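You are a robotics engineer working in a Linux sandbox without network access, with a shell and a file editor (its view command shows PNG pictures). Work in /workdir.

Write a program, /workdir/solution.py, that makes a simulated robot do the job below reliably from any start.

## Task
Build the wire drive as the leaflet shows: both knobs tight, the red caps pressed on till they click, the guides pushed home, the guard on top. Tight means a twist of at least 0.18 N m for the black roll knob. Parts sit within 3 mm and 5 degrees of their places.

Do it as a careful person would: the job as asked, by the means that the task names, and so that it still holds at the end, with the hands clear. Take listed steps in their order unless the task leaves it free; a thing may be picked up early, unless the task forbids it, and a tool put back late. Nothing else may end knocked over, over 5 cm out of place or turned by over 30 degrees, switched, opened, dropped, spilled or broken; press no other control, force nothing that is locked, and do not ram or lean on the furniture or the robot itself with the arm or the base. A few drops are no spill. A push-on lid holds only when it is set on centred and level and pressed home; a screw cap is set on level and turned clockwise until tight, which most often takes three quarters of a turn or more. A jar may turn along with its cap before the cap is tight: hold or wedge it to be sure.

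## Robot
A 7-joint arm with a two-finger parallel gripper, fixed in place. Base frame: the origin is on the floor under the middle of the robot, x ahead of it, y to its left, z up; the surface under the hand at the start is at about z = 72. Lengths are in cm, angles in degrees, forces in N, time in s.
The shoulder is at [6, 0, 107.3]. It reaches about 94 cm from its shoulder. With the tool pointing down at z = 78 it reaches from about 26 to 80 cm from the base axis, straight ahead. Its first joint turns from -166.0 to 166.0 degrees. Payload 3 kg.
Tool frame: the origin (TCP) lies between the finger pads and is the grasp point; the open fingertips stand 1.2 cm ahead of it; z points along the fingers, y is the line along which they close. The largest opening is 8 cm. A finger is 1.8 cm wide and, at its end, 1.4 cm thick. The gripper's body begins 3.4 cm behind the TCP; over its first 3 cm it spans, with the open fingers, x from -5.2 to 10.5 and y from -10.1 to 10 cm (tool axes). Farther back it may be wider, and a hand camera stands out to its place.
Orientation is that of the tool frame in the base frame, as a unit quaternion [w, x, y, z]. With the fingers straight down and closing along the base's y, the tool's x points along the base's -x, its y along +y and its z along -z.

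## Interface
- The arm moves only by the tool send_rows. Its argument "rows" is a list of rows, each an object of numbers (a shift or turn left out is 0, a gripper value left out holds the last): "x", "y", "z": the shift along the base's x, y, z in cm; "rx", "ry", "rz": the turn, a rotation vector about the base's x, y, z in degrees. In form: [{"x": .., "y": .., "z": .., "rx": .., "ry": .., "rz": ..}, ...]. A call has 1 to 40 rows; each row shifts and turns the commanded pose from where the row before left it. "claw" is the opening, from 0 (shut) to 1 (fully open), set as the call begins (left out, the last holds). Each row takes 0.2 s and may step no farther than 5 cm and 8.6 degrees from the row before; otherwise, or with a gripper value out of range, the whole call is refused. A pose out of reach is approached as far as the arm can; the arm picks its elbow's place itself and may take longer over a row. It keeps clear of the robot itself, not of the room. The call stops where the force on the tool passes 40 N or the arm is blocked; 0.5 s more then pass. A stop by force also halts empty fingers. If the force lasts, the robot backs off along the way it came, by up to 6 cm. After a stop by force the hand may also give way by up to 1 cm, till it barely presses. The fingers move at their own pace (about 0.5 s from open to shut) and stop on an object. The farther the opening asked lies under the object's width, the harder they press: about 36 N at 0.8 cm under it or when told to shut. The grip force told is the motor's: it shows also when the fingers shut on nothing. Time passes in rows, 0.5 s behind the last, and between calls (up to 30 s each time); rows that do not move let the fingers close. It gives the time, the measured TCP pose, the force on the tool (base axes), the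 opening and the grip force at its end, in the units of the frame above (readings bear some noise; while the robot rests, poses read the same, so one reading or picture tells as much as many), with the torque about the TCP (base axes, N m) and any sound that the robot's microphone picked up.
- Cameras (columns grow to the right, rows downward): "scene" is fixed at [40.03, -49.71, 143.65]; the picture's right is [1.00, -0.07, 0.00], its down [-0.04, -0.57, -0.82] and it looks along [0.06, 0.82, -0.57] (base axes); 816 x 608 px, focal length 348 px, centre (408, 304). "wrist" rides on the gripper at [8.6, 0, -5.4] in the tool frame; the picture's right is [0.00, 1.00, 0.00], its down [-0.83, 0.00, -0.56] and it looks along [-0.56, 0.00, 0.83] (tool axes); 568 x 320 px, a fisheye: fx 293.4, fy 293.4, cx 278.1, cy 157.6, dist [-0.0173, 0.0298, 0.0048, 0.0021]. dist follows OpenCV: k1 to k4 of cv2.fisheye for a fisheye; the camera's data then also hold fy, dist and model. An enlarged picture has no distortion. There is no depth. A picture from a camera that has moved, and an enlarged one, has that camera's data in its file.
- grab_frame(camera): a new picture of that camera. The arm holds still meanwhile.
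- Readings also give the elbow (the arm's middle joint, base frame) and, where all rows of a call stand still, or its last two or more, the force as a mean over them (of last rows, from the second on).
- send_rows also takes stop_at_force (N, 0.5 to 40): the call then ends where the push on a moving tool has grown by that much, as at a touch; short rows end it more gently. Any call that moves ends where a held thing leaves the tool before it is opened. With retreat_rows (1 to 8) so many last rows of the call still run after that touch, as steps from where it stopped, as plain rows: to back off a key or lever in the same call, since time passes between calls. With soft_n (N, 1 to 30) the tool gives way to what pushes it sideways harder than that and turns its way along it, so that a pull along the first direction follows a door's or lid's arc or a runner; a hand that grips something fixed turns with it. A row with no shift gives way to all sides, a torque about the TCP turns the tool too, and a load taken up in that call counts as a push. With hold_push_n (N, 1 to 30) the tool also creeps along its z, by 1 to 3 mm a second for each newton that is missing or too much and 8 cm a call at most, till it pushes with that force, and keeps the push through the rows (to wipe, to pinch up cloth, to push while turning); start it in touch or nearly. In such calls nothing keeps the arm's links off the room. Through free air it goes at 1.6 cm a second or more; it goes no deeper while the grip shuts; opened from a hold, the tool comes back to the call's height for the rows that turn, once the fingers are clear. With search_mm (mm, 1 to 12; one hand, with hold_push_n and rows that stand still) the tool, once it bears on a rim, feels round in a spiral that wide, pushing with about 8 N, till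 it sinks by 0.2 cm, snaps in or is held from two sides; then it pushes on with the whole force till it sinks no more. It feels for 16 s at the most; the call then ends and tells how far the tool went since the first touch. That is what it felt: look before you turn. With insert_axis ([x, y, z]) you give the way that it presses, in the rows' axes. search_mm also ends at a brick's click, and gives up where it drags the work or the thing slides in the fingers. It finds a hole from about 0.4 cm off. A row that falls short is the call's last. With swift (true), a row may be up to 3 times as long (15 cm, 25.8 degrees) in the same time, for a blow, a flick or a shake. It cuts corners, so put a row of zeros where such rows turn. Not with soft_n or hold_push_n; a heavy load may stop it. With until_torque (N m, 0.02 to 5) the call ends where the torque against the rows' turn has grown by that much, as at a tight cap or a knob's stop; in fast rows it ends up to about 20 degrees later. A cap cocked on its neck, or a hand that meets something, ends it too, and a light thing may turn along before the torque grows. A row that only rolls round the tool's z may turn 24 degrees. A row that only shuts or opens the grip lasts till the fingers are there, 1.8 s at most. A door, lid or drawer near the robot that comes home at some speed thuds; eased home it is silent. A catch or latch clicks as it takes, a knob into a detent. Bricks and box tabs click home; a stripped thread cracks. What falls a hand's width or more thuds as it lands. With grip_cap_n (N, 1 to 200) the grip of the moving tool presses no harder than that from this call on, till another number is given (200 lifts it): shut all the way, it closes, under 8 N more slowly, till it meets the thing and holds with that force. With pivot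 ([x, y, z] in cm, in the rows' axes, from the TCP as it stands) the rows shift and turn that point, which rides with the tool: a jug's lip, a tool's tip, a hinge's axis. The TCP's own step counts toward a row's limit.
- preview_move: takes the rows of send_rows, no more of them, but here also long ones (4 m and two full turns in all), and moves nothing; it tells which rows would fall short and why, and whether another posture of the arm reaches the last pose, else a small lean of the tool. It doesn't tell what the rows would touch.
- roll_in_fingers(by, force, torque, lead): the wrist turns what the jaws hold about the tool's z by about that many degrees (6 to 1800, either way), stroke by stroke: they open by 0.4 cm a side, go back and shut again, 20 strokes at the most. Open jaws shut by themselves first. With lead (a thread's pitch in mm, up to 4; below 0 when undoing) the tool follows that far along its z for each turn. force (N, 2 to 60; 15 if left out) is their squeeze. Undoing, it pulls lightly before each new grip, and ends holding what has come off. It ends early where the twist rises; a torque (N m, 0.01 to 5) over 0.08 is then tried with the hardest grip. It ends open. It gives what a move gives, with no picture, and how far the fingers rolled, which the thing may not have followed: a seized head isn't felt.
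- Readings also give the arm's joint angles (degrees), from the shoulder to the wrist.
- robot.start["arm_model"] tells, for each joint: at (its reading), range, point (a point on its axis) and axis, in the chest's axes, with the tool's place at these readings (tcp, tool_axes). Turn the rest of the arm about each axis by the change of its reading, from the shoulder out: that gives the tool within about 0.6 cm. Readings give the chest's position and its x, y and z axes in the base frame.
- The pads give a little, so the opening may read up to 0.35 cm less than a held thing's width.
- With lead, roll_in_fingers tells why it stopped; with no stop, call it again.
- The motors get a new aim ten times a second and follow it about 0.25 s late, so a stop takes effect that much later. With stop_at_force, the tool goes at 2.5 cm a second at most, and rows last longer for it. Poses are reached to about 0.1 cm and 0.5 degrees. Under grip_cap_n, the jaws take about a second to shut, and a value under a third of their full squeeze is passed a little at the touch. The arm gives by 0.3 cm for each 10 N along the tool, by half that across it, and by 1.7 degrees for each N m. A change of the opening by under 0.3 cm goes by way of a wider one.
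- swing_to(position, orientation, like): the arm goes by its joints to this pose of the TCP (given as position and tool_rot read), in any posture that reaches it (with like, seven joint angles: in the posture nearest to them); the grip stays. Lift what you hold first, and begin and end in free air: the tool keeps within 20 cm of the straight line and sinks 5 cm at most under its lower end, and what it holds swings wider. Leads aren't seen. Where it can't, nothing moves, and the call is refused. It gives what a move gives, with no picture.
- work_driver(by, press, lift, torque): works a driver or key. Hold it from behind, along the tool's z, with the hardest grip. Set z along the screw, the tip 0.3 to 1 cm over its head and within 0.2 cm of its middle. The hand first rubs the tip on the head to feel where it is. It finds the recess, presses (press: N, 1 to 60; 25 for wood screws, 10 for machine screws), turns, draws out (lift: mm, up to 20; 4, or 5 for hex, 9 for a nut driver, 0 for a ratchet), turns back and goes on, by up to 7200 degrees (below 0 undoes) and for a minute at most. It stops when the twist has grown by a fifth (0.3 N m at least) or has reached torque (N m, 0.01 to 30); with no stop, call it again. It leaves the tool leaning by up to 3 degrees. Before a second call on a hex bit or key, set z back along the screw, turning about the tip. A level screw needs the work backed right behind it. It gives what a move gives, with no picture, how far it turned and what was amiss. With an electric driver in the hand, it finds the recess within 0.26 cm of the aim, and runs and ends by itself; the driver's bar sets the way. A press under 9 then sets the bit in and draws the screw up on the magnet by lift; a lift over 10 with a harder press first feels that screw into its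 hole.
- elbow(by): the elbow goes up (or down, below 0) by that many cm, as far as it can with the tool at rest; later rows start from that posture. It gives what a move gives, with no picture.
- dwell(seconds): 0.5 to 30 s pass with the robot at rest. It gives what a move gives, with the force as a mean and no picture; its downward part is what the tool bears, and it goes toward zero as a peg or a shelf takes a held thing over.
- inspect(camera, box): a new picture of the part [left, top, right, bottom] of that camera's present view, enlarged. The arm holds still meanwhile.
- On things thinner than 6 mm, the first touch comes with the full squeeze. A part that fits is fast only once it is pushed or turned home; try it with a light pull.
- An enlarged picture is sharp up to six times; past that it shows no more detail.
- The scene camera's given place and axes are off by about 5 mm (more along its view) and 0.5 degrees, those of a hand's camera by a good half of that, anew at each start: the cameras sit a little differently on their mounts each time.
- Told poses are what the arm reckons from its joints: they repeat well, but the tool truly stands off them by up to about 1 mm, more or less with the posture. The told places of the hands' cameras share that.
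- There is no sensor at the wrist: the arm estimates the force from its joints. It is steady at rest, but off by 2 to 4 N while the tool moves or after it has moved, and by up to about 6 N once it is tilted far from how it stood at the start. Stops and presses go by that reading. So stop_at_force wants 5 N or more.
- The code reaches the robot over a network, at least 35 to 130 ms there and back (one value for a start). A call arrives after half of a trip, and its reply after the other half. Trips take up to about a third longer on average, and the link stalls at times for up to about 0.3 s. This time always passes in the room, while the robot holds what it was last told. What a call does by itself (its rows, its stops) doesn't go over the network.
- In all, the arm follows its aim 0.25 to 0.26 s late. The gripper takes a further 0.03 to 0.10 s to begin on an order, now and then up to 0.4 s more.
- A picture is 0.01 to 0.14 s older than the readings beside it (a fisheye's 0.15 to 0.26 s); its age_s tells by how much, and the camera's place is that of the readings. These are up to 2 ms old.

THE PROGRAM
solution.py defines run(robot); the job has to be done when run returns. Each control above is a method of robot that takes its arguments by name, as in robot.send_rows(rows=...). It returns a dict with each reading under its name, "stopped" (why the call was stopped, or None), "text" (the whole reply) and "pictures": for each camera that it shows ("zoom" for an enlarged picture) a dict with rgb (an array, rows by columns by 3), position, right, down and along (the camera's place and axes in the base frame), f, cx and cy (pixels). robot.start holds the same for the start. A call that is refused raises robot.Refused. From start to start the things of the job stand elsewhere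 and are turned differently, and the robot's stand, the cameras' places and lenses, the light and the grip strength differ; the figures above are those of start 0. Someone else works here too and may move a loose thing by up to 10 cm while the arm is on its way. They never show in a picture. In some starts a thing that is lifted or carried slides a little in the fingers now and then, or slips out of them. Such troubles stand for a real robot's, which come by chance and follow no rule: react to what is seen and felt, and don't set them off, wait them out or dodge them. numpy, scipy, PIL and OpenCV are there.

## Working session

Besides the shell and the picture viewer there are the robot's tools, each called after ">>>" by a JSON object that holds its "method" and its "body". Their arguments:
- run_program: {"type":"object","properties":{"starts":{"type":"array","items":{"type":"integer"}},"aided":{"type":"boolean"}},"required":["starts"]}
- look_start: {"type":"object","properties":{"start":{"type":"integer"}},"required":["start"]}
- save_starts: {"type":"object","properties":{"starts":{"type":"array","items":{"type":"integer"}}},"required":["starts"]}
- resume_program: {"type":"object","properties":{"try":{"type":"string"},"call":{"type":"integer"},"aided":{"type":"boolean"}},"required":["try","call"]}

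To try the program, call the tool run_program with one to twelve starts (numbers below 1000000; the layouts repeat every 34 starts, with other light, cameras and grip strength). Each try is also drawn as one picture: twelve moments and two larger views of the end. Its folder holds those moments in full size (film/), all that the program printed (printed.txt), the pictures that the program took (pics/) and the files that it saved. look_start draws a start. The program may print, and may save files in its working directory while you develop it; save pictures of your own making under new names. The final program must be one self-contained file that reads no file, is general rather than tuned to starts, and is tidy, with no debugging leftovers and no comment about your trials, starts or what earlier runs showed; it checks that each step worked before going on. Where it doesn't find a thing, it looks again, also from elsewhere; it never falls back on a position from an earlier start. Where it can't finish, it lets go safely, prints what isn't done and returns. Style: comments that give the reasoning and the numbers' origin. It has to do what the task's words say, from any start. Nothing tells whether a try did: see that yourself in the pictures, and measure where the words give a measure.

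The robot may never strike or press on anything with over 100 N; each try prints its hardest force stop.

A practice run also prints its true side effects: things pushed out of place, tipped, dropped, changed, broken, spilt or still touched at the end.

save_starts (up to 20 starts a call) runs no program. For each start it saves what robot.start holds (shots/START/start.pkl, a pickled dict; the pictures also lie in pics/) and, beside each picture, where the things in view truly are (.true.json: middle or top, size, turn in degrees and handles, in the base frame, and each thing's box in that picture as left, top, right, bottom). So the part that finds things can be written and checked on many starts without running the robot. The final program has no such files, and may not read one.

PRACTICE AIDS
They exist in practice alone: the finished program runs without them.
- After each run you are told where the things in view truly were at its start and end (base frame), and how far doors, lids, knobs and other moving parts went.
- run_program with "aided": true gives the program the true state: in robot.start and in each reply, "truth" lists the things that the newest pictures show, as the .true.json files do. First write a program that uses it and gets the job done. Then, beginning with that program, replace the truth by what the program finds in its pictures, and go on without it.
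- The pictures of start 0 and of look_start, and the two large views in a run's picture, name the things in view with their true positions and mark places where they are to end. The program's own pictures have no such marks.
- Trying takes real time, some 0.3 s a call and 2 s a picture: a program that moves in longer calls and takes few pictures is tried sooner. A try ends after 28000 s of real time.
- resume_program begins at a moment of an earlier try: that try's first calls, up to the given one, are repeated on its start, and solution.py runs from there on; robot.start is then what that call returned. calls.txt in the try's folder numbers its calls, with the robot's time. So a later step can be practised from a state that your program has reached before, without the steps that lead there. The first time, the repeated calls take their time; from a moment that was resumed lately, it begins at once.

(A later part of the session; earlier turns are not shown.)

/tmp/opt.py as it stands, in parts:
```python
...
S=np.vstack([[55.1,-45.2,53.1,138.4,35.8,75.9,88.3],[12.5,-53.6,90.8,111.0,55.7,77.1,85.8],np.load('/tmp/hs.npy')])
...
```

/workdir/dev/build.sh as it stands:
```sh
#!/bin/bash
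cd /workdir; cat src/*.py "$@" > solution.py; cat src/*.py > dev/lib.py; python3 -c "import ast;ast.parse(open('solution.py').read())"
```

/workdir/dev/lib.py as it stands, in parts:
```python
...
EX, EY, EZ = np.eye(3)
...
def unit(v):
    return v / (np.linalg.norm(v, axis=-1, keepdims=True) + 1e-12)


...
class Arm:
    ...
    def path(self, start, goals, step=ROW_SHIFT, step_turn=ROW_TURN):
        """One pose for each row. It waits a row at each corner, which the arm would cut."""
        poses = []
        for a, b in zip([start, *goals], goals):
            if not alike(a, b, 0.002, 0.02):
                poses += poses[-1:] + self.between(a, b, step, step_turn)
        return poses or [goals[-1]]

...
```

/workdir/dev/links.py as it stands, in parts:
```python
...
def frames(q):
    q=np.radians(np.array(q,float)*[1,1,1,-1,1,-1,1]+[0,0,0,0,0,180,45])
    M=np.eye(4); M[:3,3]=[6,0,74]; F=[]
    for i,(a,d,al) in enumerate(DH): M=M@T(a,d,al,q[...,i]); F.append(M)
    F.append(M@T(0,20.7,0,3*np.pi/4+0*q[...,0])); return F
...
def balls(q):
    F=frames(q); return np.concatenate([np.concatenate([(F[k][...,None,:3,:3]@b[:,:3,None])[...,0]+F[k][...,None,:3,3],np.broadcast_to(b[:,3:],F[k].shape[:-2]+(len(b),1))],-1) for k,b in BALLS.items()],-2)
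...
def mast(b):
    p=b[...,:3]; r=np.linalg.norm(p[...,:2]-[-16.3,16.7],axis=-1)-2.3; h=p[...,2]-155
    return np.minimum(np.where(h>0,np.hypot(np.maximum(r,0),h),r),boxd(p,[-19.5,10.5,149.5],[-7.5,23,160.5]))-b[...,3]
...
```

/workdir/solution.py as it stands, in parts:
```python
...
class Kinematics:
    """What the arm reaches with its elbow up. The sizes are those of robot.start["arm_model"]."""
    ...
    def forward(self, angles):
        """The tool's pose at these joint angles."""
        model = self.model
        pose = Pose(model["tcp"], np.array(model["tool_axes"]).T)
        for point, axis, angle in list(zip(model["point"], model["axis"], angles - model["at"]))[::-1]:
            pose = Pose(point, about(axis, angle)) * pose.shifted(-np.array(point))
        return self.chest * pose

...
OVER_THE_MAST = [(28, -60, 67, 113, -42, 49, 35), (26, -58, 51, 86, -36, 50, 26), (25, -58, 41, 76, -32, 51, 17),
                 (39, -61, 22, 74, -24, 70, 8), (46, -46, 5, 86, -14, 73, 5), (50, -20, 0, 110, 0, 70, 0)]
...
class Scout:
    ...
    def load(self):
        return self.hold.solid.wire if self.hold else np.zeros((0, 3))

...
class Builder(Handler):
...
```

```bash
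cd /workdir; cat runs/040_start2016/calls.txt | tail -7; dev/build.sh; cat >> solution.py <<'E'

def run(robot):
    import pickle
    s=Builder.__new__(Builder)
    k=Kinematics(pickle.load(open('/workdir/shots/2016/start.pkl','rb')))
    print(robot.start['text'])
    cur=np.array(robot.start['joint angles']); print(cur)
    def tryq(q):
        P=k.forward(np.array(q,float)); x,y,z,w=Rotation.from_matrix(P.R).as_quat()
        try:
            r=robot.swing_to(position=P.p.tolist(),orientation=[w,x,y,z],like=list(map(float,q))); print('ok',np.round(q),np.round(np.array(r['joint angles'])-q,1),r['stopped']); return True
        except robot.Refused as e: print('refused',np.round(q),e); return False
    a=np.array([12.5,-53.6,90.8,111.0,55.7,77.1,85.8]); Q=np.linspace(a,OVER_THE_MAST[0],21)
    tryq(Q[14])
    for j in range(7):
        for d in (-3,3):
            q=cur.copy(); q[j]+=d
            if (j,d) in ((0,3),(1,-3),(3,-3),(2,3)): continue
            if tryq(q): tryq(cur)
E
```

```text
7 6.5 s swing_to
8 7.4 s swing_to
9 8.3 s swing_to
10 9.2 s swing_to
11 10.0 s swing_to
12 10.9 s swing_to
13 11.8 s swing_to
```

>>> {"method": "resume_program", "body": {"try": "040_start2016", "call": 13}}

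```text
start 2016: the program ran to its end; ended at 27 s after 20 calls; force stops 0; side effects: none; picture: runs/041_start2016/film.png
truly, at the start (base frame, cm): wire drive housing middle [14.3, 59.2, 78.1], turned -11.0 degrees; brass thrust washer middle [-12.7, 50.5, 74.2], turned 0.0 degrees; blue drive roll middle [-8.2, 64.1, 73.8], turned -38.0 degrees; black pressure roll middle [25.3, 76.9, 72.6], turned 9.0 degrees; brass thrust washer middle [-4.3, 50.5, 74.2], turned 0.0 degrees; blue drive roll middle [-17.4, 76.5, 72.6], turned 72.0 degrees; black pressure roll middle [36.9, 47.0, 73.5], turned 178.0 degrees; white inlet guide middle [-12.3, 70.6, 73.9], turned 90.0 degrees; brass outlet guide middle [37.0, 57.1, 73.9], turned -92.0 degrees; brass guide block middle [0.6, 46.0, 73.9], turned -171.0 degrees; amber guard middle [37.6, 68.0, 75.2], turned -2.0 degrees; black roll knob middle [4.3, 49.8, 73.3], turned 87.0 degrees; red axle cap middle [26.5, 45.7, 72.7], turned -75.0 degrees; black roll knob middle [12.0, 76.2, 73.4], turned 121.0 degrees; red axle cap middle [42.9, 43.6, 72.7], turned 70.0 degrees; folded blue t-shirt middle [-36.8, 62.6, 74.9], turned 1.0 degrees
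truly, at the end (base frame, cm): wire drive housing middle [14.3, 59.2, 78.1], turned -11.0 degrees; brass thrust washer middle [-12.7, 50.5, 74.2], turned 0.0 degrees; blue drive roll middle [-8.2, 64.1, 73.8], turned -38.0 degrees; black pressure roll middle [25.3, 76.9, 72.6], turned 9.0 degrees; brass thrust washer middle [-4.3, 50.5, 74.2], turned 0.0 degrees; blue drive roll middle [-17.4, 76.5, 72.6], turned 72.0 degrees; black pressure roll middle [36.9, 47.0, 73.5], turned 178.0 degrees; white inlet guide middle [-12.3, 70.6, 73.9], turned 90.0 degrees; brass outlet guide middle [37.0, 57.1, 73.9], turned -92.0 degrees; brass guide block middle [0.6, 46.0, 73.9], turned -171.0 degrees; amber guard middle [37.6, 68.0, 75.2], turned -2.0 degrees; black roll knob middle [4.3, 49.8, 73.3], turned 87.0 degrees; red axle cap middle [26.5, 45.7, 72.7], turned -75.0 degrees; black roll knob middle [12.0, 76.2, 73.4], turned 121.0 degrees; red axle cap middle [42.9, 43.6, 72.7], turned 70.0 degrees
t: 11.8
position: [-11.92, 53.7, 124.4]
tool_rot: [0.548, -0.371, 0.749, 0.037]
wrist_force: [-1.8, 1.3, 2.7]
moment: [-0.27, 0.48, -0.41]
opening: 8.01
finger_force: 0.1
joint angles: [23.4, -54.9, 75.9, 112.1, -11.1, 59.4, 55.0]
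elbow: [-19.91, -2.5, 127.09]
chest position: [-0.0, -0.01, 107.3]
chest axes: [[1.0, 0.0, 0.0], [0.0, 1.0, 0.0], [0.0, 0.0, 1.0]]
[ 23.4 -54.9  75.9 112.1 -11.1  59.4  55. ]
refused [ 23. -58.  74. 112. -13.  57.  50.] it found no way there; nothing moved
ok [ 20. -55.  76. 112. -11.  59.  55.] [ 0.3  0.2 -0.1  0.3 -0.3 -0.2  0.2] None
ok [ 23. -55.  76. 112. -11.  59.  55.] [-0.1 -0.1  0.   0.   0.1  0.   0. ] None
ok [ 23. -52.  76. 112. -11.  59.  55.] [-0.4 -1.1 -0.2 -0.1  1.2  0.  -0.7] None
ok [ 23. -55.  76. 112. -11.  59.  55.] [-0.1 -0.1  0.  -0.1  0.2  0.2  0. ] None
refused [ 23. -55.  73. 112. -11.  59.  55.] it found no way there; nothing moved
ok [ 23. -55.  76. 115. -11.  59.  55.] [ 0.2 -0.2 -0.1  0.3 -0.1 -0.5 -0.1] None
ok [ 23. -55.  76. 112. -11.  59.  55.] [-0.1  0.   0.  -0.1  0.3  0.2 -0.1] None
ok [ 23. -55.  76. 112. -14.  59.  55.] [-0.1 -0.3  0.  -0.1  0.2  0.2 -0.1] None
ok [ 23. -55.  76. 112. -11.  59.  55.] [ 0.2  0.8  0.2  0.  -1.1  0.1  1. ] None
ok [ 23. -55.  76. 112.  -8.  59.  55.] [ 0.  -0.1  0.   0.1 -0.1 -0.1  0. ] None
ok [ 23. -55.  76. 112. -11.  59.  55.] [-0.1  0.   0.  -0.1  0.1  0.2 -0.1] None
ok [ 23. -55.  76. 112. -11.  56.  55.] [ 0.   0.   0.   0.  -0.2  0.1  0.1] None
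ok [ 23. -55.  76. 112. -11.  59.  55.] [ 0.   0.  -0.1  0.   0.1  0.1 -0.1] None
ok [ 23. -55.  76. 112. -11.  62.  55.] [-0.1 -0.3  0.   0.   0.2 -0.1 -0.2] None
ok [ 23. -55.  76. 112. -11.  59.  55.] [-0.1  0.   0.   0.   0.1  0.  -0.1] None
ok [ 23. -55.  76. 112. -11.  59.  52.] [ 0.3  0.8  0.1  0.  -0.8  0.   0.4] None
ok [ 23. -55.  76. 112. -11.  59.  55.] [ 0.  -0.1 -0.1  0.1  0.1 -0.1 -0.1] None
ok [ 23. -55.  76. 112. -11.  59.  58.] [-0.3 -0.9 -0.2  0.2  1.  -0.4 -0.7] None
ok [ 23. -55.  76. 112. -11.  59.  55.] [-0.2 -0.1  0.1 -0.3  0.2  0.4  0. ] None
```

```bash
cd /workdir; export OMP_NUM_THREADS=1 OPENBLAS_NUM_THREADS=1; python3 - <<'E'
import sys; sys.path.insert(0,'/tmp')
from opt import *
a=S[1]; b=np.array(OVER_THE_MAST[0],float); Q=np.linspace(a,b,21); cur=np.array([23.4,-54.9,75.9,112.1,-11.1,59.4,55.])
def rep(tag,q):
    B=balls(q); m=mast(B); F=frames(q); ax=F[4][:3,2]; n=unit(np.cross(ax,EZ)); d=(np.array([-16.3,16.7,0])-F[4][:3,3])@n
    pt=F[4][:3,3]+ax*((np.array([-16.3,16.7])-F[4][:2,3])@ax[:2])/(ax[:2]@ax[:2]); loc=(np.linalg.inv(F[4])@np.r_[-16.3,16.7,pt[2],1])[:3]
    print(tag,np.round(q),'tcp',F[7][:3,3].round(1),'wrist',F[4][:3,3].round(1),'axis-mast',d.round(1),'z',pt[2].round(1),loc.round(1),'clear',m.min().round(1),'top',(B[:,2]+B[:,3]).max().round(1),'xmin',(B[:,0]-B[:,3]).min().round(1))
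for k in (0,4,8,11,12): rep('ok ',Q[k])
rep('dev',Q[13])
for k in (14,15,17): rep('REF',Q[k])
rep('ok ',cur)
for j,d in ((0,-3),(1,3),(2,-3),(3,3),(4,-3),(4,3)):
    q=cur.copy(); q[j]+=d; rep('REF' if j==2 else 'ok ',q+([-0.4,-1.1,-0.2,-0.1,1.2,0.,-0.7] if j==1 else 0))
E
```

```text
ok  [ 12. -54.  91. 111.  56.  77.  86.] tcp [-24.   50.2 101.2] wrist [-24.6  41.4 121.9] axis-mast 10.1 z 127.4 [ -0.  -10.1 -24.6] clear 0.9 top 137.4 xmin -37.7
ok  [ 16. -55.  86. 111.  36.  71.  76.] tcp [-18.2  51.9 106.5] wrist [-24.7  40.1 124.5] axis-mast 10.1 z 128.1 [  3.4  -9.6 -23. ] clear 1.8 top 137.5 xmin -37.9
ok  [ 19. -56.  81. 112.  17.  66.  65.] tcp [-14.1  53.2 113.8] wrist [-24.8  38.6 127.1] axis-mast 10.1 z 129.1 [  6.3  -7.8 -21.3] clear 2.0 top 137.5 xmin -37.1
ok  [ 21. -57.  78. 112.   2.  62.  58.] tcp [-12.4  53.7 120.1] wrist [-24.8  37.3 129.2] axis-mast 10.0 z 129.9 [  8.   -6.  -19.9] clear 1.9 top 138.1 xmin -35.7
ok  [ 22. -57.  77. 112.  -3.  60.  55.] tcp [-12.1  53.7 122.2] wrist [-24.8  36.8 129.8] axis-mast 9.9 z 130.2 [  8.4  -5.2 -19.5] clear 1.9 top 138.4 xmin -35.5
dev [ 23. -58.  75. 112.  -8.  59.  53.] tcp [-11.9  53.7 124.4] wrist [-24.8  36.3 130.5] axis-mast 9.8 z 130.6 [  8.8  -4.5 -19. ] clear 1.9 top 138.7 xmin -35.9
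REF [ 23. -58.  74. 112. -13.  57.  50.] tcp [-11.9  53.6 126.5] wrist [-24.8  35.8 131.2] axis-mast 9.8 z 130.9 [  9.   -3.8 -18.5] clear 2.0 top 139.0 xmin -36.3
REF [ 24. -58.  73. 112. -18.  56.  48.] tcp [-11.9  53.5 128.7] wrist [-24.8  35.3 131.9] axis-mast 9.7 z 131.3 [  9.3  -3.  -18. ] clear 2.1 top 139.2 xmin -36.7
REF [ 26. -59.  71. 113. -27.  53.  43.] tcp [-12.4  53.  132.8] wrist [-24.8  34.2 133.2] axis-mast 9.6 z 132.1 [  9.5  -1.4 -17. ] clear 2.3 top 142.3 xmin -37.2
ok  [ 23. -55.  76. 112. -11.  59.  55.] tcp [-11.9  53.7 124.4] wrist [-24.7  36.3 130.9] axis-mast 9.2 z 131.5 [  8.3  -4.1 -19.2] clear 1.3 top 138.9 xmin -35.9
ok  [ 20. -55.  76. 112. -11.  59.  55.] tcp [ -9.1  54.6 124.4] wrist [-22.7  37.9 130.9] axis-mast 8.4 z 131.6 [  7.6  -3.7 -20.5] clear 0.4 top 138.9 xmin -33.6
ok  [ 23. -53.  76. 112. -10.  59.  54.] tcp [-11.1  54.  124.2] wrist [-23.6  36.8 131.5] axis-mast 8.4 z 132.4 [  7.3  -4.1 -19.8] clear 0.3 top 139.7 xmin -34.6
REF [ 23. -55.  73. 112. -11.  59.  55.] tcp [-10.   53.5 126.8] wrist [-23.2  36.3 132.8] axis-mast 8.3 z 132.7 [  7.4  -3.8 -19. ] clear 0.4 top 141.1 xmin -34.2
ok  [ 23. -55.  76. 115. -11.  59.  55.] tcp [ -9.6  53.2 122.6] wrist [-23.   36.6 129.7] axis-mast 8.4 z 130.9 [  7.6  -3.7 -19.3] clear 0.5 top 138.5 xmin -34.0
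ok  [ 23. -55.  76. 112. -14.  59.  55.] tcp [-11.6  53.7 125.1] wrist [-24.7  36.3 130.9] axis-mast 9.2 z 131.5 [  8.5  -3.7 -19.2] clear 1.3 top 138.5 xmin -36.1
ok  [ 23. -55.  76. 112.  -8.  59.  55.] tcp [-12.2  53.7 123.8] wrist [-24.7  36.3 130.9] axis-mast 9.2 z 131.5 [  8.   -4.5 -19.2] clear 1.3 top 139.2 xmin -35.7
```

```bash
cd /workdir; ls; ls src dev; wc -l src/*.py; diff -r src /tmp/src_final; cat dev/build.sh; ls runs | tail -15
```

```text
data
dev
pics
runs
shots
solution.py
src
start0
v
dev:
aid.py
base0.py
build.sh
cal.py
col.py
collect.py
e1.py
e2.py
e3.py
e4.py
e5.py
e6.py
ed.py
grid.py
holds.py
hops.py
idf.py
idf2.py
idg.py
idg2.py
idh.py
idp.py
idp2.py
idq.py
lg.sh
lib.py
links.py
m1.py
m2.py
mkreg.py
mont.py
o1.py
o2.py
off.py
oldlib.py
ortho0.py
reg.py
rv.py
show.py
sol_025.py
sv.py
sv2.py
t1.py
t10.py
t11.py
t12.py
t13.py
t14.py
t15.py
t16.py
t2.py
t3.py
t4.py
t5.py
t6.py
t7.py
t8.py
t9.py
t_find.py
tab.py
tab2.py
tb.py
tg.py
tg2.py
tg3.py
util.py
x1.py
x2.py
xc.py
xk.py
xk2.py
xs.py

src:
00_head.py
10_geometry.py
20_view.py
25_fit.py
30_models.py
35_find.py
40_survey.py
50_arm.py
55_plan.py
60_look.py
70_build.py
80_assemble.py
90_run.py
    12 src/00_head.py
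   247 src/10_geometry.py
    96 src/20_view.py
    93 src/25_fit.py
   230 src/30_models.py
   236 src/35_find.py
   110 src/40_survey.py
   203 src/50_arm.py
   420 src/55_plan.py
   264 src/60_look.py
   158 src/70_build.py
   284 src/80_assemble.py
    14 src/90_run.py
  2367 total
diff -r src/00_head.py /tmp/src_final/00_head.py
7c7
< from itertools import compress, pairwise
---
> from itertools import compress
diff -r src/50_arm.py /tmp/src_final/50_arm.py
10d9
< MAST = np.array([-16.3, 16.7, 0])      # on the robot's base plate; the head on it ends at z = 161
31,47c30,31
<         self.chest, self.model = Pose(start["chest position"], np.array(start["chest axes"]).T), start["arm_model"]
<         self.shoulder = self.chest(self.model["point"][1])
< 
<     def forward(self, angles):
<         """The tool's pose at these joint angles."""
<         model = self.model
<         pose = Pose(model["tcp"], np.array(model["tool_axes"]).T)
<         for point, axis, angle in list(zip(model["point"], model["axis"], angles - model["at"]))[::-1]:
<             pose = Pose(point, about(axis, angle)) * pose.shifted(-np.array(point))
<         return self.chest * pose
< 
<     @property
<     def starts_hooked(self):
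<         """Whether the forearm starts behind the mast. Its casing runs 8 cm left of the line from elbow to wrist."""
<         elbow, wrist = self.chest([self.model["point"][3], self.model["point"][5]])
<         along, left, _ = level(elbow, heading(wrist - elbow)).local(MAST)
<         return along > 0 and -20 < left < 8
---
>         chest = Pose(start["chest position"], np.array(start["chest axes"]).T)
>         self.shoulder = chest(start["arm_model"]["point"][1])
diff -r src/60_look.py /tmp/src_final/60_look.py
8,13d7
< # Joint angles that lead the arm from behind its mast over that one's head. They are worked out from the sizes of the
< # links: these keep 2 cm off the mast and, below the top of the shelf, ahead of REARMOST.
< OVER_THE_MAST = [(28, -60, 67, 113, -42, 49, 35), (26, -58, 51, 86, -36, 50, 26), (25, -58, 41, 76, -32, 51, 17),
<                  (39, -61, 22, 74, -24, 70, 8), (46, -46, 5, 86, -14, 73, 5), (50, -20, 0, 110, 0, 70, 0)]
< REARMOST = -32.4, 10, 0
< SHELF_FRONT = -57.5     # along the table's frame; the shelf stands beside the table's left end
65,80d58
< 
<     def unhook(self):
<         """Brings an arm that starts behind its mast, and so can't reach the table, to the front. True once it is there.
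<         A swing doesn't heed the room, so each is kept too short to stray, and is checked."""
<         arm = self.arm
<         if not arm.joints.starts_hooked:
<             return True
<         table = find_table([View(picture) for picture in arm.robot.start["pictures"].values()])
<         if table.local(REARMOST)[0] < SHELF_FRONT + 2:
<             return False
<         for a, b in pairwise(np.array([arm.reply["joint angles"], *OVER_THE_MAST])):
<             for angles in np.linspace(a, b, int(abs(b - a).max() / 5) + 2)[1:]:
<                 arm.swing(arm.joints.forward(angles), like=angles.tolist())
<                 if arm.reply["stopped"] or abs(angles - arm.reply["joint angles"]).max() > 12:
<                     return False
<         return True
diff -r src/90_run.py /tmp/src_final/90_run.py
5,12c5,9
<     if builder.unhook():
<         # Each step covers or crowds those before it, so the work ends at the first that fails.
<         for seat in SEATS:
<             if not builder.build(seat):
<                 break
<         builder.retire()
<     else:
<         print("The arm is behind its mast and has no safe way round it.")
---
>     # Each step covers or crowds those before it, so the work ends at the first that fails.
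>     for seat in SEATS:
>         if not builder.build(seat):
>             break
>     builder.retire()
#!/bin/bash
cd /workdir; cat src/*.py "$@" > solution.py; cat src/*.py > dev/lib.py; python3 -c "import ast;ast.parse(open('solution.py').read())"
032_start1033
032_start1035
032_start1036
032_start1037
032_start1039
032_start1045
032_start1046
033_start1045
038_start1045
038_start2016
038_start2026
039_start1045
039_start2016
040_start2016
041_start2016
```

```bash
cd /workdir; cat src/00_head.py src/50_arm.py src/60_look.py src/90_run.py
```

```text
"""Builds the wire drive in the leaflet's order."""

from contextlib import suppress
from copy import copy
from dataclasses import dataclass
from functools import cached_property
from itertools import compress, pairwise

import cv2
import numpy as np
from scipy.spatial import ConvexHull, cKDTree
from scipy.spatial.transform import Rotation


# ---------------------------------------------------------------------------
# The arm
# ---------------------------------------------------------------------------

DOWN = np.diag([-1.0, 1.0, -1.0])      # fingers down, the camera looking towards +x
ROW_SHIFT, ROW_TURN, ROW_ROLL, MAX_ROWS = 4.5, 8.3, 23, 40    # just inside the limits of send_rows
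FULL_OPENING = 8.0
MAST = np.array([-16.3, 16.7, 0])      # on the robot's base plate; the head on it ends at z = 161


def tool_axes(yaw, pitch=0.0):
    """Fingers down and the camera looking along yaw; pitch > 0 lifts the camera."""
    return about(EZ, yaw) @ about(EY, pitch) @ DOWN


def tool_yaw(R):
    return heading(R[..., 1]) - 90


class Kinematics:
    """What the arm reaches with its elbow up. The sizes are those of robot.start["arm_model"]."""
    UPPER, FORE = 32.66, 39.28      # shoulder to elbow, elbow to wrist
    CRANK = 12.1                    # angle between the forearm's axis and the line to the elbow
    ASIDE, AHEAD = 8.8, 20.7        # from the wrist to the TCP, across and along the tool
    SPAN = 24.0, 71.3               # shoulder to wrist, with the elbow a little inside its limits
    WRIST = 5.2                     # its radius about the hinge

    def __init__(self, start):
        self.chest, self.model = Pose(start["chest position"], np.array(start["chest axes"]).T), start["arm_model"]
        self.shoulder = self.chest(self.model["point"][1])

    def forward(self, angles):
        """The tool's pose at these joint angles."""
        model = self.model
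        pose = Pose(model["tcp"], np.array(model["tool_axes"]).T)
        for point, axis, angle in list(zip(model["point"], model["axis"], angles - model["at"]))[::-1]:
            pose = Pose(point, about(axis, angle)) * pose.shifted(-np.array(point))
        return self.chest * pose

    @property
    def starts_hooked(self):
        """Whether the forearm starts behind the mast. Its casing runs 8 cm left of the line from elbow to wrist."""
        elbow, wrist = self.chest([self.model["point"][3], self.model["point"][5]])
        along, left, _ = level(elbow, heading(wrist - elbow)).local(MAST)
        return along > 0 and -20 < left < 8

    def bearing(self, point):
        return heading(point - self.shoulder)

    def radius(self, point):
        return np.linalg.norm((point - self.shoulder)[..., :2], axis=-1)

    def solve(self, poses):
        """Whether the poses are in easy reach, points along the wrist's hinge, and the last joint's turn."""
        z = poses.axis
        hinge = unit(np.cross(EZ, poses.p - self.shoulder))     # the sixth joint's axis
        for _ in range(6):
            offset = unit(np.cross(z, hinge))
            wrist = poses.p - self.AHEAD * z - self.ASIDE * offset
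            span = np.linalg.norm(wrist - self.shoulder, axis=-1)
            side = unit(np.cross(EZ, wrist - self.shoulder))
            cosine = (span ** 2 + self.FORE ** 2 - self.UPPER ** 2) / (2 * span * self.FORE)
            dip = np.arccos(np.clip(cosine, -1, 1))[..., None] + np.radians(self.CRANK)
            straight = unit(wrist - self.shoulder)
            forearm = np.cos(dip) * straight + np.sin(dip) * np.cross(side, straight)
            # With tool and forearm nearly in line the arm swings its elbow instead of its wrist.
            across = np.cross(forearm, z)
            hinge = unit(across * np.sign(dot(across, side) + 0.1)[..., None] + 0.15 * side)
        bend = np.degrees(np.arctan2(dot(forearm, offset), dot(forearm, z)))
        roll = wrap(np.degrees(np.arctan2(dot(offset, poses.R[..., 1]), -dot(offset, poses.R[..., 0]))) + 45)
        most_roll = np.interp(angle_between(forearm, z), [10, 35], [100, 152])     # the joint allows 164
        ok = (span > self.SPAN[0]) & (span < self.SPAN[1]) & (bend > -24) & (abs(roll) < most_roll)
        return ok, np.array([wrist + hinge * left for left in (0, 4, 8)]), roll     # the forearm passes on the left

    def twist(self, pose):
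        """The tool's yaw, unwrapped so that the last joint stays within its range."""
        rough = self.bearing(pose.p) + 45 - self.solve(pose)[2]
        return rough + wrap(tool_yaw(pose.R) - rough)


class Arm:
    """Sends the rows, and keeps the latest readings and the commanded pose."""

    def __init__(self, robot):
        self.robot = robot
        self.joints = Kinematics(robot.start)
        self.read(robot.start)
        self.aim = self.pose
        self.lens = View(robot.start["pictures"]["wrist"]).within(self.pose)
        self.calibrated = False
        self.heard = ""

    def read(self, reply):
        w, x, y, z = reply["tool_rot"]
        self.pose = Pose(reply["position"], Rotation.from_quat([x, y, z, w]).as_matrix())
        self.force = np.array(reply.get("mean force", reply["wrist_force"]))
        self.opening = reply["opening"]
        self.reply = reply

    def call(self, control, aim=None, **arguments):
        """Runs a control. Rows count from the commanded pose, which is `aim` if all went
        as sent. Otherwise it is reckoned from the measured pose and the arm's give."""
        self.read(getattr(self.robot, control)(**arguments))
        self.heard += str(self.reply.get("heard", ""))
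        give = self.pose.R @ (self.force @ self.pose.R * [0.015, 0.015, 0.03])
        felt = self.pose.shifted(-give if np.linalg.norm(self.force) > 3.5 else 0)
        if aim is None or self.reply["stopped"] or np.linalg.norm(aim.p - felt.p) > 0.3:
            self.aim = felt
        else:
            # Joint friction scatters single readings, so they are only blended in.
            self.aim = Pose(aim.p + 0.2 * (felt.p - aim.p), turn(0.2 * turn_vector(felt.R @ aim.R.T)) @ aim.R)
        return self.reply

    def blend(self, a, b, share):
        """The pose that share of the way from a to b, turning the way the last joint allows."""
        yaw_a, yaw_b = self.joints.twist(a), self.joints.twist(b)
        lean_a = about(EZ, -yaw_a) @ a.R
        lean = turn_vector(about(EZ, -yaw_b) @ b.R @ lean_a.T)
        R = about(EZ, yaw_a + share * (yaw_b - yaw_a)) @ about(lean, share) @ lean_a
        return Pose(a.p + np.multiply.outer(share, b.p - a.p), R)

    def between(self, a, b, step, step_turn):
        """Poses from a to b, one for each row."""
        R = self.blend(a, b, np.linspace(0, 1, 11)).R
        turned = 10 * np.linalg.norm(turn_vector(R[1:] @ R[:-1].swapaxes(1, 2)), axis=1).max()
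        n = int(np.ceil(max(np.linalg.norm(b.p - a.p) / step, turned / step_turn)))
        return list(self.blend(a, b, np.arange(1, n + 1) / n))

    def rows(self, poses):
        steps = [np.r_[b.p - a.p, turn_vector(b.R @ a.R.T)] for a, b in zip([self.aim] + poses, poses)]
        return [dict(zip(("x", "y", "z", "rx", "ry", "rz"), step.tolist())) for step in steps]

    def path(self, start, goals, step=ROW_SHIFT, step_turn=ROW_TURN):
        """One pose for each row. It waits a row at each corner, which the arm would cut."""
        poses = []
        for a, b in zip([start, *goals], goals):
            if not alike(a, b, 0.002, 0.02):
                poses += poses[-1:] + self.between(a, b, step, step_turn)
        return poses or [goals[-1]]

    def move(self, *goals, step=ROW_SHIFT, settle=0, **options):
        """Goes through the goals in straight lines. True unless it was stopped."""
        return self.follow(self.path(self.aim, goals, step) + [goals[-1]] * settle, **options)

    def follow(self, poses, **options):
        rows = self.rows(poses)
        for i in range(0, len(rows), MAX_ROWS):
            if self.call("send_rows", poses[i:i + MAX_ROWS][-1], rows=rows[i:i + MAX_ROWS], **options)["stopped"]:
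                return False
        return True

    def trim(self, goal, point, axis):
        """Joint friction leaves the tool up to 1 mm off. This aims further till, seen along
        the axis, the point of the tool is where the goal has it."""
        for _ in range(4):
            miss = goal(point) - self.pose(point)
            miss -= axis * (miss @ axis)
            if np.linalg.norm(miss) < 0.025:
                break
            self.move(self.aim.shifted(miss))

    def roll(self, angle, sink=0.0):
        """Turns the upright tool about itself, which may go in longer rows than other turns."""
        n = int(abs(angle) / ROW_ROLL) + 1
        aim = Pose(self.aim.p - EZ * sink, about(EZ, angle) @ self.aim.R)
        return not self.call("send_rows", aim, rows=[{"rz": angle / n, "z": -sink / n}] * n)["stopped"]

    def swing(self, pose, like):
        x, y, z, w = Rotation.from_matrix(pose.R).as_quat()
        with suppress(self.robot.Refused):      # nothing has moved then
            self.call("swing_to", position=pose.p.tolist(), orientation=[w, x, y, z], like=like)

    def set_opening(self, width, **options):
        claw = float(np.clip(width / FULL_OPENING, 0, 1))
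        self.call("send_rows", self.aim, rows=[{}], claw=claw, **options)
        return self.opening

    @property
    def hand(self):
        return (fingers(self.opening) + Solid(PALM.pieces[:1])).placed(self.pose)

    def calibrate(self):
        """The camera sits up to 0.8 cm off its told place. The pads, which it always sees, say how."""
        view, pads = self.picture(self.pose(EZ * 0.3), 6.5).within(self.pose), pad_edges(self.opening)
        view.hand = Solid()
        shifts = grid(*[np.arange(-0.96, 0.97, 0.08)] * 3)
        rough = Pose(shifts[rate_shifts(pads, Pose(), view, shifts, 0.06).argmax()])
        found, agreement = fit(pads, rough, [view], [1, 1, 1, 0, 0, 0], [0.2, 0.12, 0.06, 0.05])
        if agreement > FAIR:
            self.lens.camera, self.calibrated = found.inverse() * self.lens.camera, True

    def picture(self, point, radius):
        """An enlarged wrist picture of what lies within `radius` of the point."""
        target = self.pose.local(point)
        half = max(self.lens.f * np.arctan(radius / np.linalg.norm(target - self.lens.eye)), self.lens.size[0] / 12)
        middle = np.clip(self.lens.pixels(target), 20, self.lens.size - 20)
        # The box has to stay within the frame; the enlargement is square about its middle.
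        half = np.minimum(half, np.minimum(middle, self.lens.size - middle))
        reply = self.robot.inspect(camera="wrist", box=np.r_[middle - half, middle + half].tolist())
        # The camera's told place strays by 1 mm from the told tool, to which it is in truth fixed.
        return View(reply["pictures"]["zoom"], self.pose * self.lens.camera, self.hand)


# ---------------------------------------------------------------------------
# Getting about and looking
# ---------------------------------------------------------------------------

MOST_CREEP = 30         # of the third joint, which stands at 0 while the elbow is up, as Kinematics takes it to be
# Joint angles that lead the arm from behind its mast over that one's head. They are worked out from the sizes of the
# links: these keep 2 cm off the mast and, below the top of the shelf, ahead of REARMOST.
OVER_THE_MAST = [(28, -60, 67, 113, -42, 49, 35), (26, -58, 51, 86, -36, 50, 26), (25, -58, 41, 76, -32, 51, 17),
                 (39, -61, 22, 74, -24, 70, 8), (46, -46, 5, 86, -14, 73, 5), (50, -20, 0, 110, 0, 70, 0)]
REARMOST = -32.4, 10, 0
SHELF_FRONT = -57.5     # along the table's frame; the shelf stands beside the table's left end


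class Setback(Exception):
    """An attempt has gone wrong in a way that a new one may mend."""


class Scout:
    """Moves the hand about the bench and keeps track of what is where."""

    def __init__(self, robot):
        self.arm = Arm(robot)
        self.bench = Bench()
        self.white = None       # the table's colour in the wrist camera
        self.hold = None
        self.setbacks = 0       # in a row
        self.bumped = False     # whether the hand may have pushed the housing
        self.shunned = []       # poses of the hand in which it met something, or missed its part

    def planner(self, but=None, ease=0):
        return Planner(self.arm, self.bench.obstacles(but), shrunk(self.bench.clutter, ease), self.shunned)

    @property
    def load(self):
        return self.hold.solid.wire if self.hold else np.zeros((0, 3))

    @property
    def slipped(self):
        """Whether the jaws no longer stand on the held part's width; the pads' give explains 0.35 cm."""
        return bool(self.hold) and abs(self.arm.opening - self.hold.width) > 0.45

    def check_grip(self):
        if self.slipped:
            raise Setback("it slipped in the fingers")

    def go(self, *goals, **options):
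        """A move through free air."""
        arrived = self.arm.move(*goals, **options) and alike(self.arm.pose, goals[-1], 0.8, 4)
        self.check_grip()
        if not arrived:
            self.bumped = self.bench.housing is not None
            raise Setback("the hand did not get there")

    def travel(self, planner, goal, opening=None):
        """Goes to the goal. The fingers take a new opening once the hand has risen clear."""
        if opening is None:
            self.go(*planner.route(goal, self.load, self.arm.opening), settle=1)
        else:
            risen, *corners = planner.route(goal, self.load, opening)
            if risen.p[2] > self.arm.aim.p[2] + 0.6:
                self.go(risen)
            self.go(risen, *corners, settle=1, claw=opening / FULL_OPENING)

    def unhook(self):
        """Brings an arm that starts behind its mast, and so can't reach the table, to the front. True once it is there.
        A swing doesn't heed the room, so each is kept too short to stray, and is checked."""
        arm = self.arm
        if not arm.joints.starts_hooked:
            return True
        table = find_table([View(picture) for picture in arm.robot.start["pictures"].values()])
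        if table.local(REARMOST)[0] < SHELF_FRONT + 2:
            return False
        for a, b in pairwise(np.array([arm.reply["joint angles"], *OVER_THE_MAST])):
            for angles in np.linspace(a, b, int(abs(b - a).max() / 5) + 2)[1:]:
                arm.swing(arm.joints.forward(angles), like=angles.tolist())
                if arm.reply["stopped"] or abs(angles - arm.reply["joint angles"]).max() > 12:
                    return False
        return True

    def unwind(self):
        """While the upper arm is upright, the first and third joints can creep against each other till one is at its
        end. The swing that undoes this may stray by 20 cm and sink by 5, so it is made well above the leaflet."""
        arm = self.arm
        if abs(arm.reply["joint angles"][2]) > MOST_CREEP:
            bearing = float(arm.joints.bearing(arm.pose.p))
            high = level([*arm.joints.shoulder[:2], TABLE + LEAFLET_HEIGHT + 12], bearing) * Pose(EX * 50, DOWN)
            arm.move(*self.planner().route(high, self.load, arm.opening), settle=1)
            if arm.pose.p[2] > high.p[2] - 2:
                arm.swing(high, like=[bearing, 0, 0, 120, 0, 60, 0])

    def approach(self, goal, force=8, step=0.5, settle=0):
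        """A slow move that ends at a touch. Gives how far it is from the goal."""
        self.arm.move(goal, step=step, settle=settle, stop_at_force=force)
        self.check_grip()
        return np.linalg.norm(goal.p - self.arm.pose.p)

    def face(self, planner, point, distances, yaw=None, **options):
        """Takes the camera to the best place at one of the distances from a point; after a setback, to another side."""
        yaw = (self.arm.joints.bearing(point) if yaw is None else yaw) + (0, 40, -40)[self.setbacks % 3]
        place = planner.viewpoint(point, distances, yaw, **options)
        if not place:
            raise Setback("there is no place to look from")
        self.travel(planner, place.tool, None if self.hold else FULL_OPENING)

    def view_from(self, planner, point, radius, *where, **options):
        self.face(planner, point, *where, **options)
        return self.arm.picture(point, radius)

    def survey(self):
        """Finds everything in six pictures. The first time, it keeps above wherever the leaflet may stand."""
        bench, robot, first = self.bench, self.arm.robot, self.bench.housing is None
        if first:
            fixed_views = [View(robot.grab_frame(camera=name)["pictures"][name]) for name in ("scene", "wrist")]
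            bench.table = find_table(fixed_views)
        unknown = Planner(self.arm, box((-45, 45), (-20, 45), (0, LEAFLET_HEIGHT), 5).placed(bench.table))
        planner = unknown if first else self.planner()
        spots = bench.table([(-22, -7, 0), (-22, 10, 0), (0, 10, 0), (0, -7, 0), (23, -7, 0), (23, 10, 0)])
        views = []
        for spot in spots:
            if not self.arm.calibrated:
                self.arm.calibrate()
            views += [self.view_from(planner, spot, 24, [37, 40, 44], bench.table.yaw + 90, pitches=(20, 10, 0, -10))]
        if not self.arm.calibrated:
            raise Setback("the camera does not show the pads clearly")
        if first:
            self.find_furniture(fixed_views[0], views)
        else:
            self.find_boards(views)
        bench.loose = []
        if bench.wanted(GUARD):
            rails_middle = bench.table * Pose([BOARD_OFFSET, 7, BOARD_TOP - TABLE + 2.0])
            guard = find_guard(rails_middle, 14, range(0, 180, 4), views[4:], bench.drive)
            bench.loose += [guard] * (guard.score > SURE)
        bench.clutter = find_clutter(bench.table, views, self.white, bench.obstacles())
        for view in views:
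            bench.note(self.sightings(view, on_drive=not first), overrule=False)
        # Parts that lie right beside the clutter were taken for some of it.
        parts = union(part.solid for part in bench.believed())
        bench.clutter = bench.clutter[parts.distance(bench.clutter * [1, 1, 0] + EZ * BOARD_TOP) > 1]

    def find_boards(self, views):
        """True if the survey's views show both boards. They stand loose, and may have been pushed."""
        raised, yaws = self.bench.table.shifted(EZ * (BOARD_TOP - TABLE)), range(-16, 17, 2)
        left, a = find_shape(ROLL_BOARD, raised * Pose(-EX * BOARD_OFFSET), 6, yaws, views[:2], play=0.01)
        right, b = find_shape(GUARD_BOARD, raised * Pose(EX * BOARD_OFFSET), 6, yaws, views[4:], play=0.01)
        if min(a, b) > FAIR:
            self.bench.boards = ROLL_BOARD.solid.placed(left) + GUARD_BOARD.solid.placed(right)
        return min(a, b) > FAIR

    def find_furniture(self, scene, views):
        bench = self.bench
        self.white = table_colour(views)
        bench.table = table = find_table([scene] + views)
        leaflet, a = find_leaflet(table, [scene] + [views[i] for i in (1, 2, 5)])
        housing, b = find_shape(HOUSING, table.shifted(EZ * (PLATE_TOP - TABLE)), 14, range(0, 360, 6), views[2:3],
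                                step=0.5)
        laundry, c = find_shape(BIN, table * Pose(EX * BIN_OFFSET), 7, range(-12, 13, 2), views[4:], play=0.01)
        if min(a, b, c) < FAIR or not self.find_boards(views):
            raise Setback("the boards, the leaflet, the bin and the housing were not all found")
        bench.leaflet, bench.bin, bench.housing = LEAFLET.solid.placed(leaflet), BIN.solid.placed(laundry), housing

    def finder(self, view):
        bench = self.bench
        guard = union(part.solid for part in bench.likeliest(GUARD))
        return Finder(view, self.white, TABLE_TOP + bench.boards + bench.drive, bench.leaflet + bench.bin + guard)

    def sightings(self, view, on_drive):
        """The loose parts in a view. The drive is searched only on demand, as its own details pass for parts."""
        bench, finder = self.bench, self.finder(view)
        drive, fitted = bench.drive, bench.fitted()

        def possible(point):
            u, v, _ = bench.table.local(point)
            return abs(u) < 46 and -23 < v < 32 and (on_drive or drive.distance(point)[0] > 0.15)

        kinds = list(filter(bench.wanted, LOOSE_KINDS))
        maps = {name: finder.colours(name, bench.fitted(name)) for name in sorted({kind.colour for kind in kinds})}
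        parts = [part for part in finder.parts(kinds, maps, bench.believed(), possible)
                 if fitted.distance(part.pose.p)[0] > 0.1 and bench.leaflet.distance(part.pose.p)[0] > 0]
        # The rims of the tray and the bin, the leaflet's margin and the drive's foot and edges look much like parts.
        for part in parts:
            u, v, _ = bench.table.local(part.pose.p)
            grey = part.kind.colour in ("black", "white")
            if abs(u) > 34.5 or abs(v) > 20.5 or grey and (drive + bench.leaflet).distance(part.solid.wire).min() < 0.5:
                part.score *= 0.75
        return parts

    def update(self, view, on_drive=False):
        """Brings the list of loose parts up to date. One that the view should show and doesn't loses credit."""
        bench = self.bench
        for part in bench.loose:
            if part.kind is not GUARD and view.shows(part.pose(part.kind.outline) + EZ, bench.drive, 10).all():
                part.score /= 2
        bench.note(self.sightings(view, on_drive), overrule=True)
        bench.loose = [part for part in bench.loose if part.score > 0.15]

    def look_at(self, part):
        """The part as a picture from here shows it, if it is still about there."""
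        kind = part.kind
        view = self.arm.picture(part.pose.p, max(4.0, kind.reach + 1))
        if kind is GUARD:
            found = find_guard(part.pose, 2.4, range(-9, 10, 3), [view], self.bench.drive)
            return found if found.score > SURE else None
        finder = self.finder(view)
        colours = finder.colours(kind.colour)
        found = [other for other in finder.track(part, colours) if other.score > 0.35
                 and angle_between(matched(part.pose, other.pose, kind).axis, part.pose.axis) < 20]
        if found:
            return max(found, key=lambda other: other.score)
        # Half hidden, it can't be fitted. Its place stands if its colour is in whatever shows of it.
        spots = part.pose(0.7 * kind.outline)
        spots = spots[view.shows(spots + EZ * 0.3, finder.screens)]
        return part if len(spots) < 4 or sample(colours, view.pixels(spots[None])).mean() > 0.4 else None

    def visit(self, part):
        """Takes a close look at a part and its neighbours, and a wide one if it isn't there. Gives it as seen."""
        bench, point = self.bench, part.pose.p
        on_drive, planner = bench.drive.distance(point)[0] < 2.5, self.planner()
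        bench.loose.remove(part)        # if the hand can't get there, a new survey has to find it again
        if part.kind is GUARD:
            view = self.view_from(planner, point, 20, [32, 37])
            found = find_guard(part.pose, 12, range(0, 180, 4), [view], bench.drive)
            bench.loose += [found] * (found.score > SURE)
        else:
            view = self.view_from(planner, point, 6.5, [19, 23, 28])
            bench.loose.append(part)
            self.update(view, on_drive)
        in_view = 17 if part.kind is GUARD else 2
        for seen in bench.likeliest(part.kind):
            if seen is not part and seen.score > 0.37 and np.linalg.norm(seen.pose.p - point) < in_view:
                return seen
        bench.loose = [other for other in bench.loose if other is not part]
        if part.score > 0.2:
            self.update(self.view_from(self.planner(), point, 16, [31, 36]), on_drive)
        return None

    def measure_housing(self, view, screens, narrow):
        """Corrects the housing's pose, also after it has been pushed a little. True if the view shows it.
        A narrow view tells the distance poorly, so there the height stays as it was."""
        bench, shape = self.bench, self.bench.drive_shape
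        ticks = np.arange(-0.48, 0.49, 0.08)
        shifts = grid(ticks, ticks, [0] if narrow else ticks[3:-3])
        pose = bench.housing.shifted(shifts[rate_shifts(shape, bench.housing, view, shifts, 0.05, screens).argmax()])
        spread = [0.2, 0.2, 0, 0, 0, 0.5] if narrow else [0.2, 0.2, 0.2, 0.15, 0.15, 0.5]
        reaches = [0.15, 0.1, 0.06, 0.04, 0.04]
        pose, agreement = fit(shape, pose, [view], spread, reaches, screens)
        if agreement < SURE:
            pose = find_shape(shape, bench.housing, 2.4, range(-12, 13, 2), [view], screens, step=0.2, play=0.01)[0]
            pose, agreement = fit(shape, pose, [view], spread, reaches, screens)
        if agreement > FAIR:
            bench.housing = pose
        return agreement > FAIR

    def find_housing(self):
        """Looks for the housing from high above, for when it is no longer where it was."""
        bench = self.bench
        view = self.view_from(self.planner(), bench.housing.p, 20, [34, 38])
        pose, agreement = find_shape(bench.drive_shape, level([*bench.housing.p[:2], PLATE_TOP], bench.housing.yaw), 13,
                                     range(-90, 91, 5), [view], step=0.5)
        if agreement < 0.4:
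            raise Setback("the housing is not to be seen")
        bench.housing = pose


def run(robot):
    builder = Builder(robot)
    if builder.unhook():
        # Each step covers or crowds those before it, so the work ends at the first that fails.
        for seat in SEATS:
            if not builder.build(seat):
                break
        builder.retire()
    else:
        print("The arm is behind its mast and has no safe way round it.")
    left = [seat.kind.name for seat in SEATS if seat not in builder.bench.done]
    print("Not fitted: " + ", ".join(left) if left else "The wire drive is built.")
```

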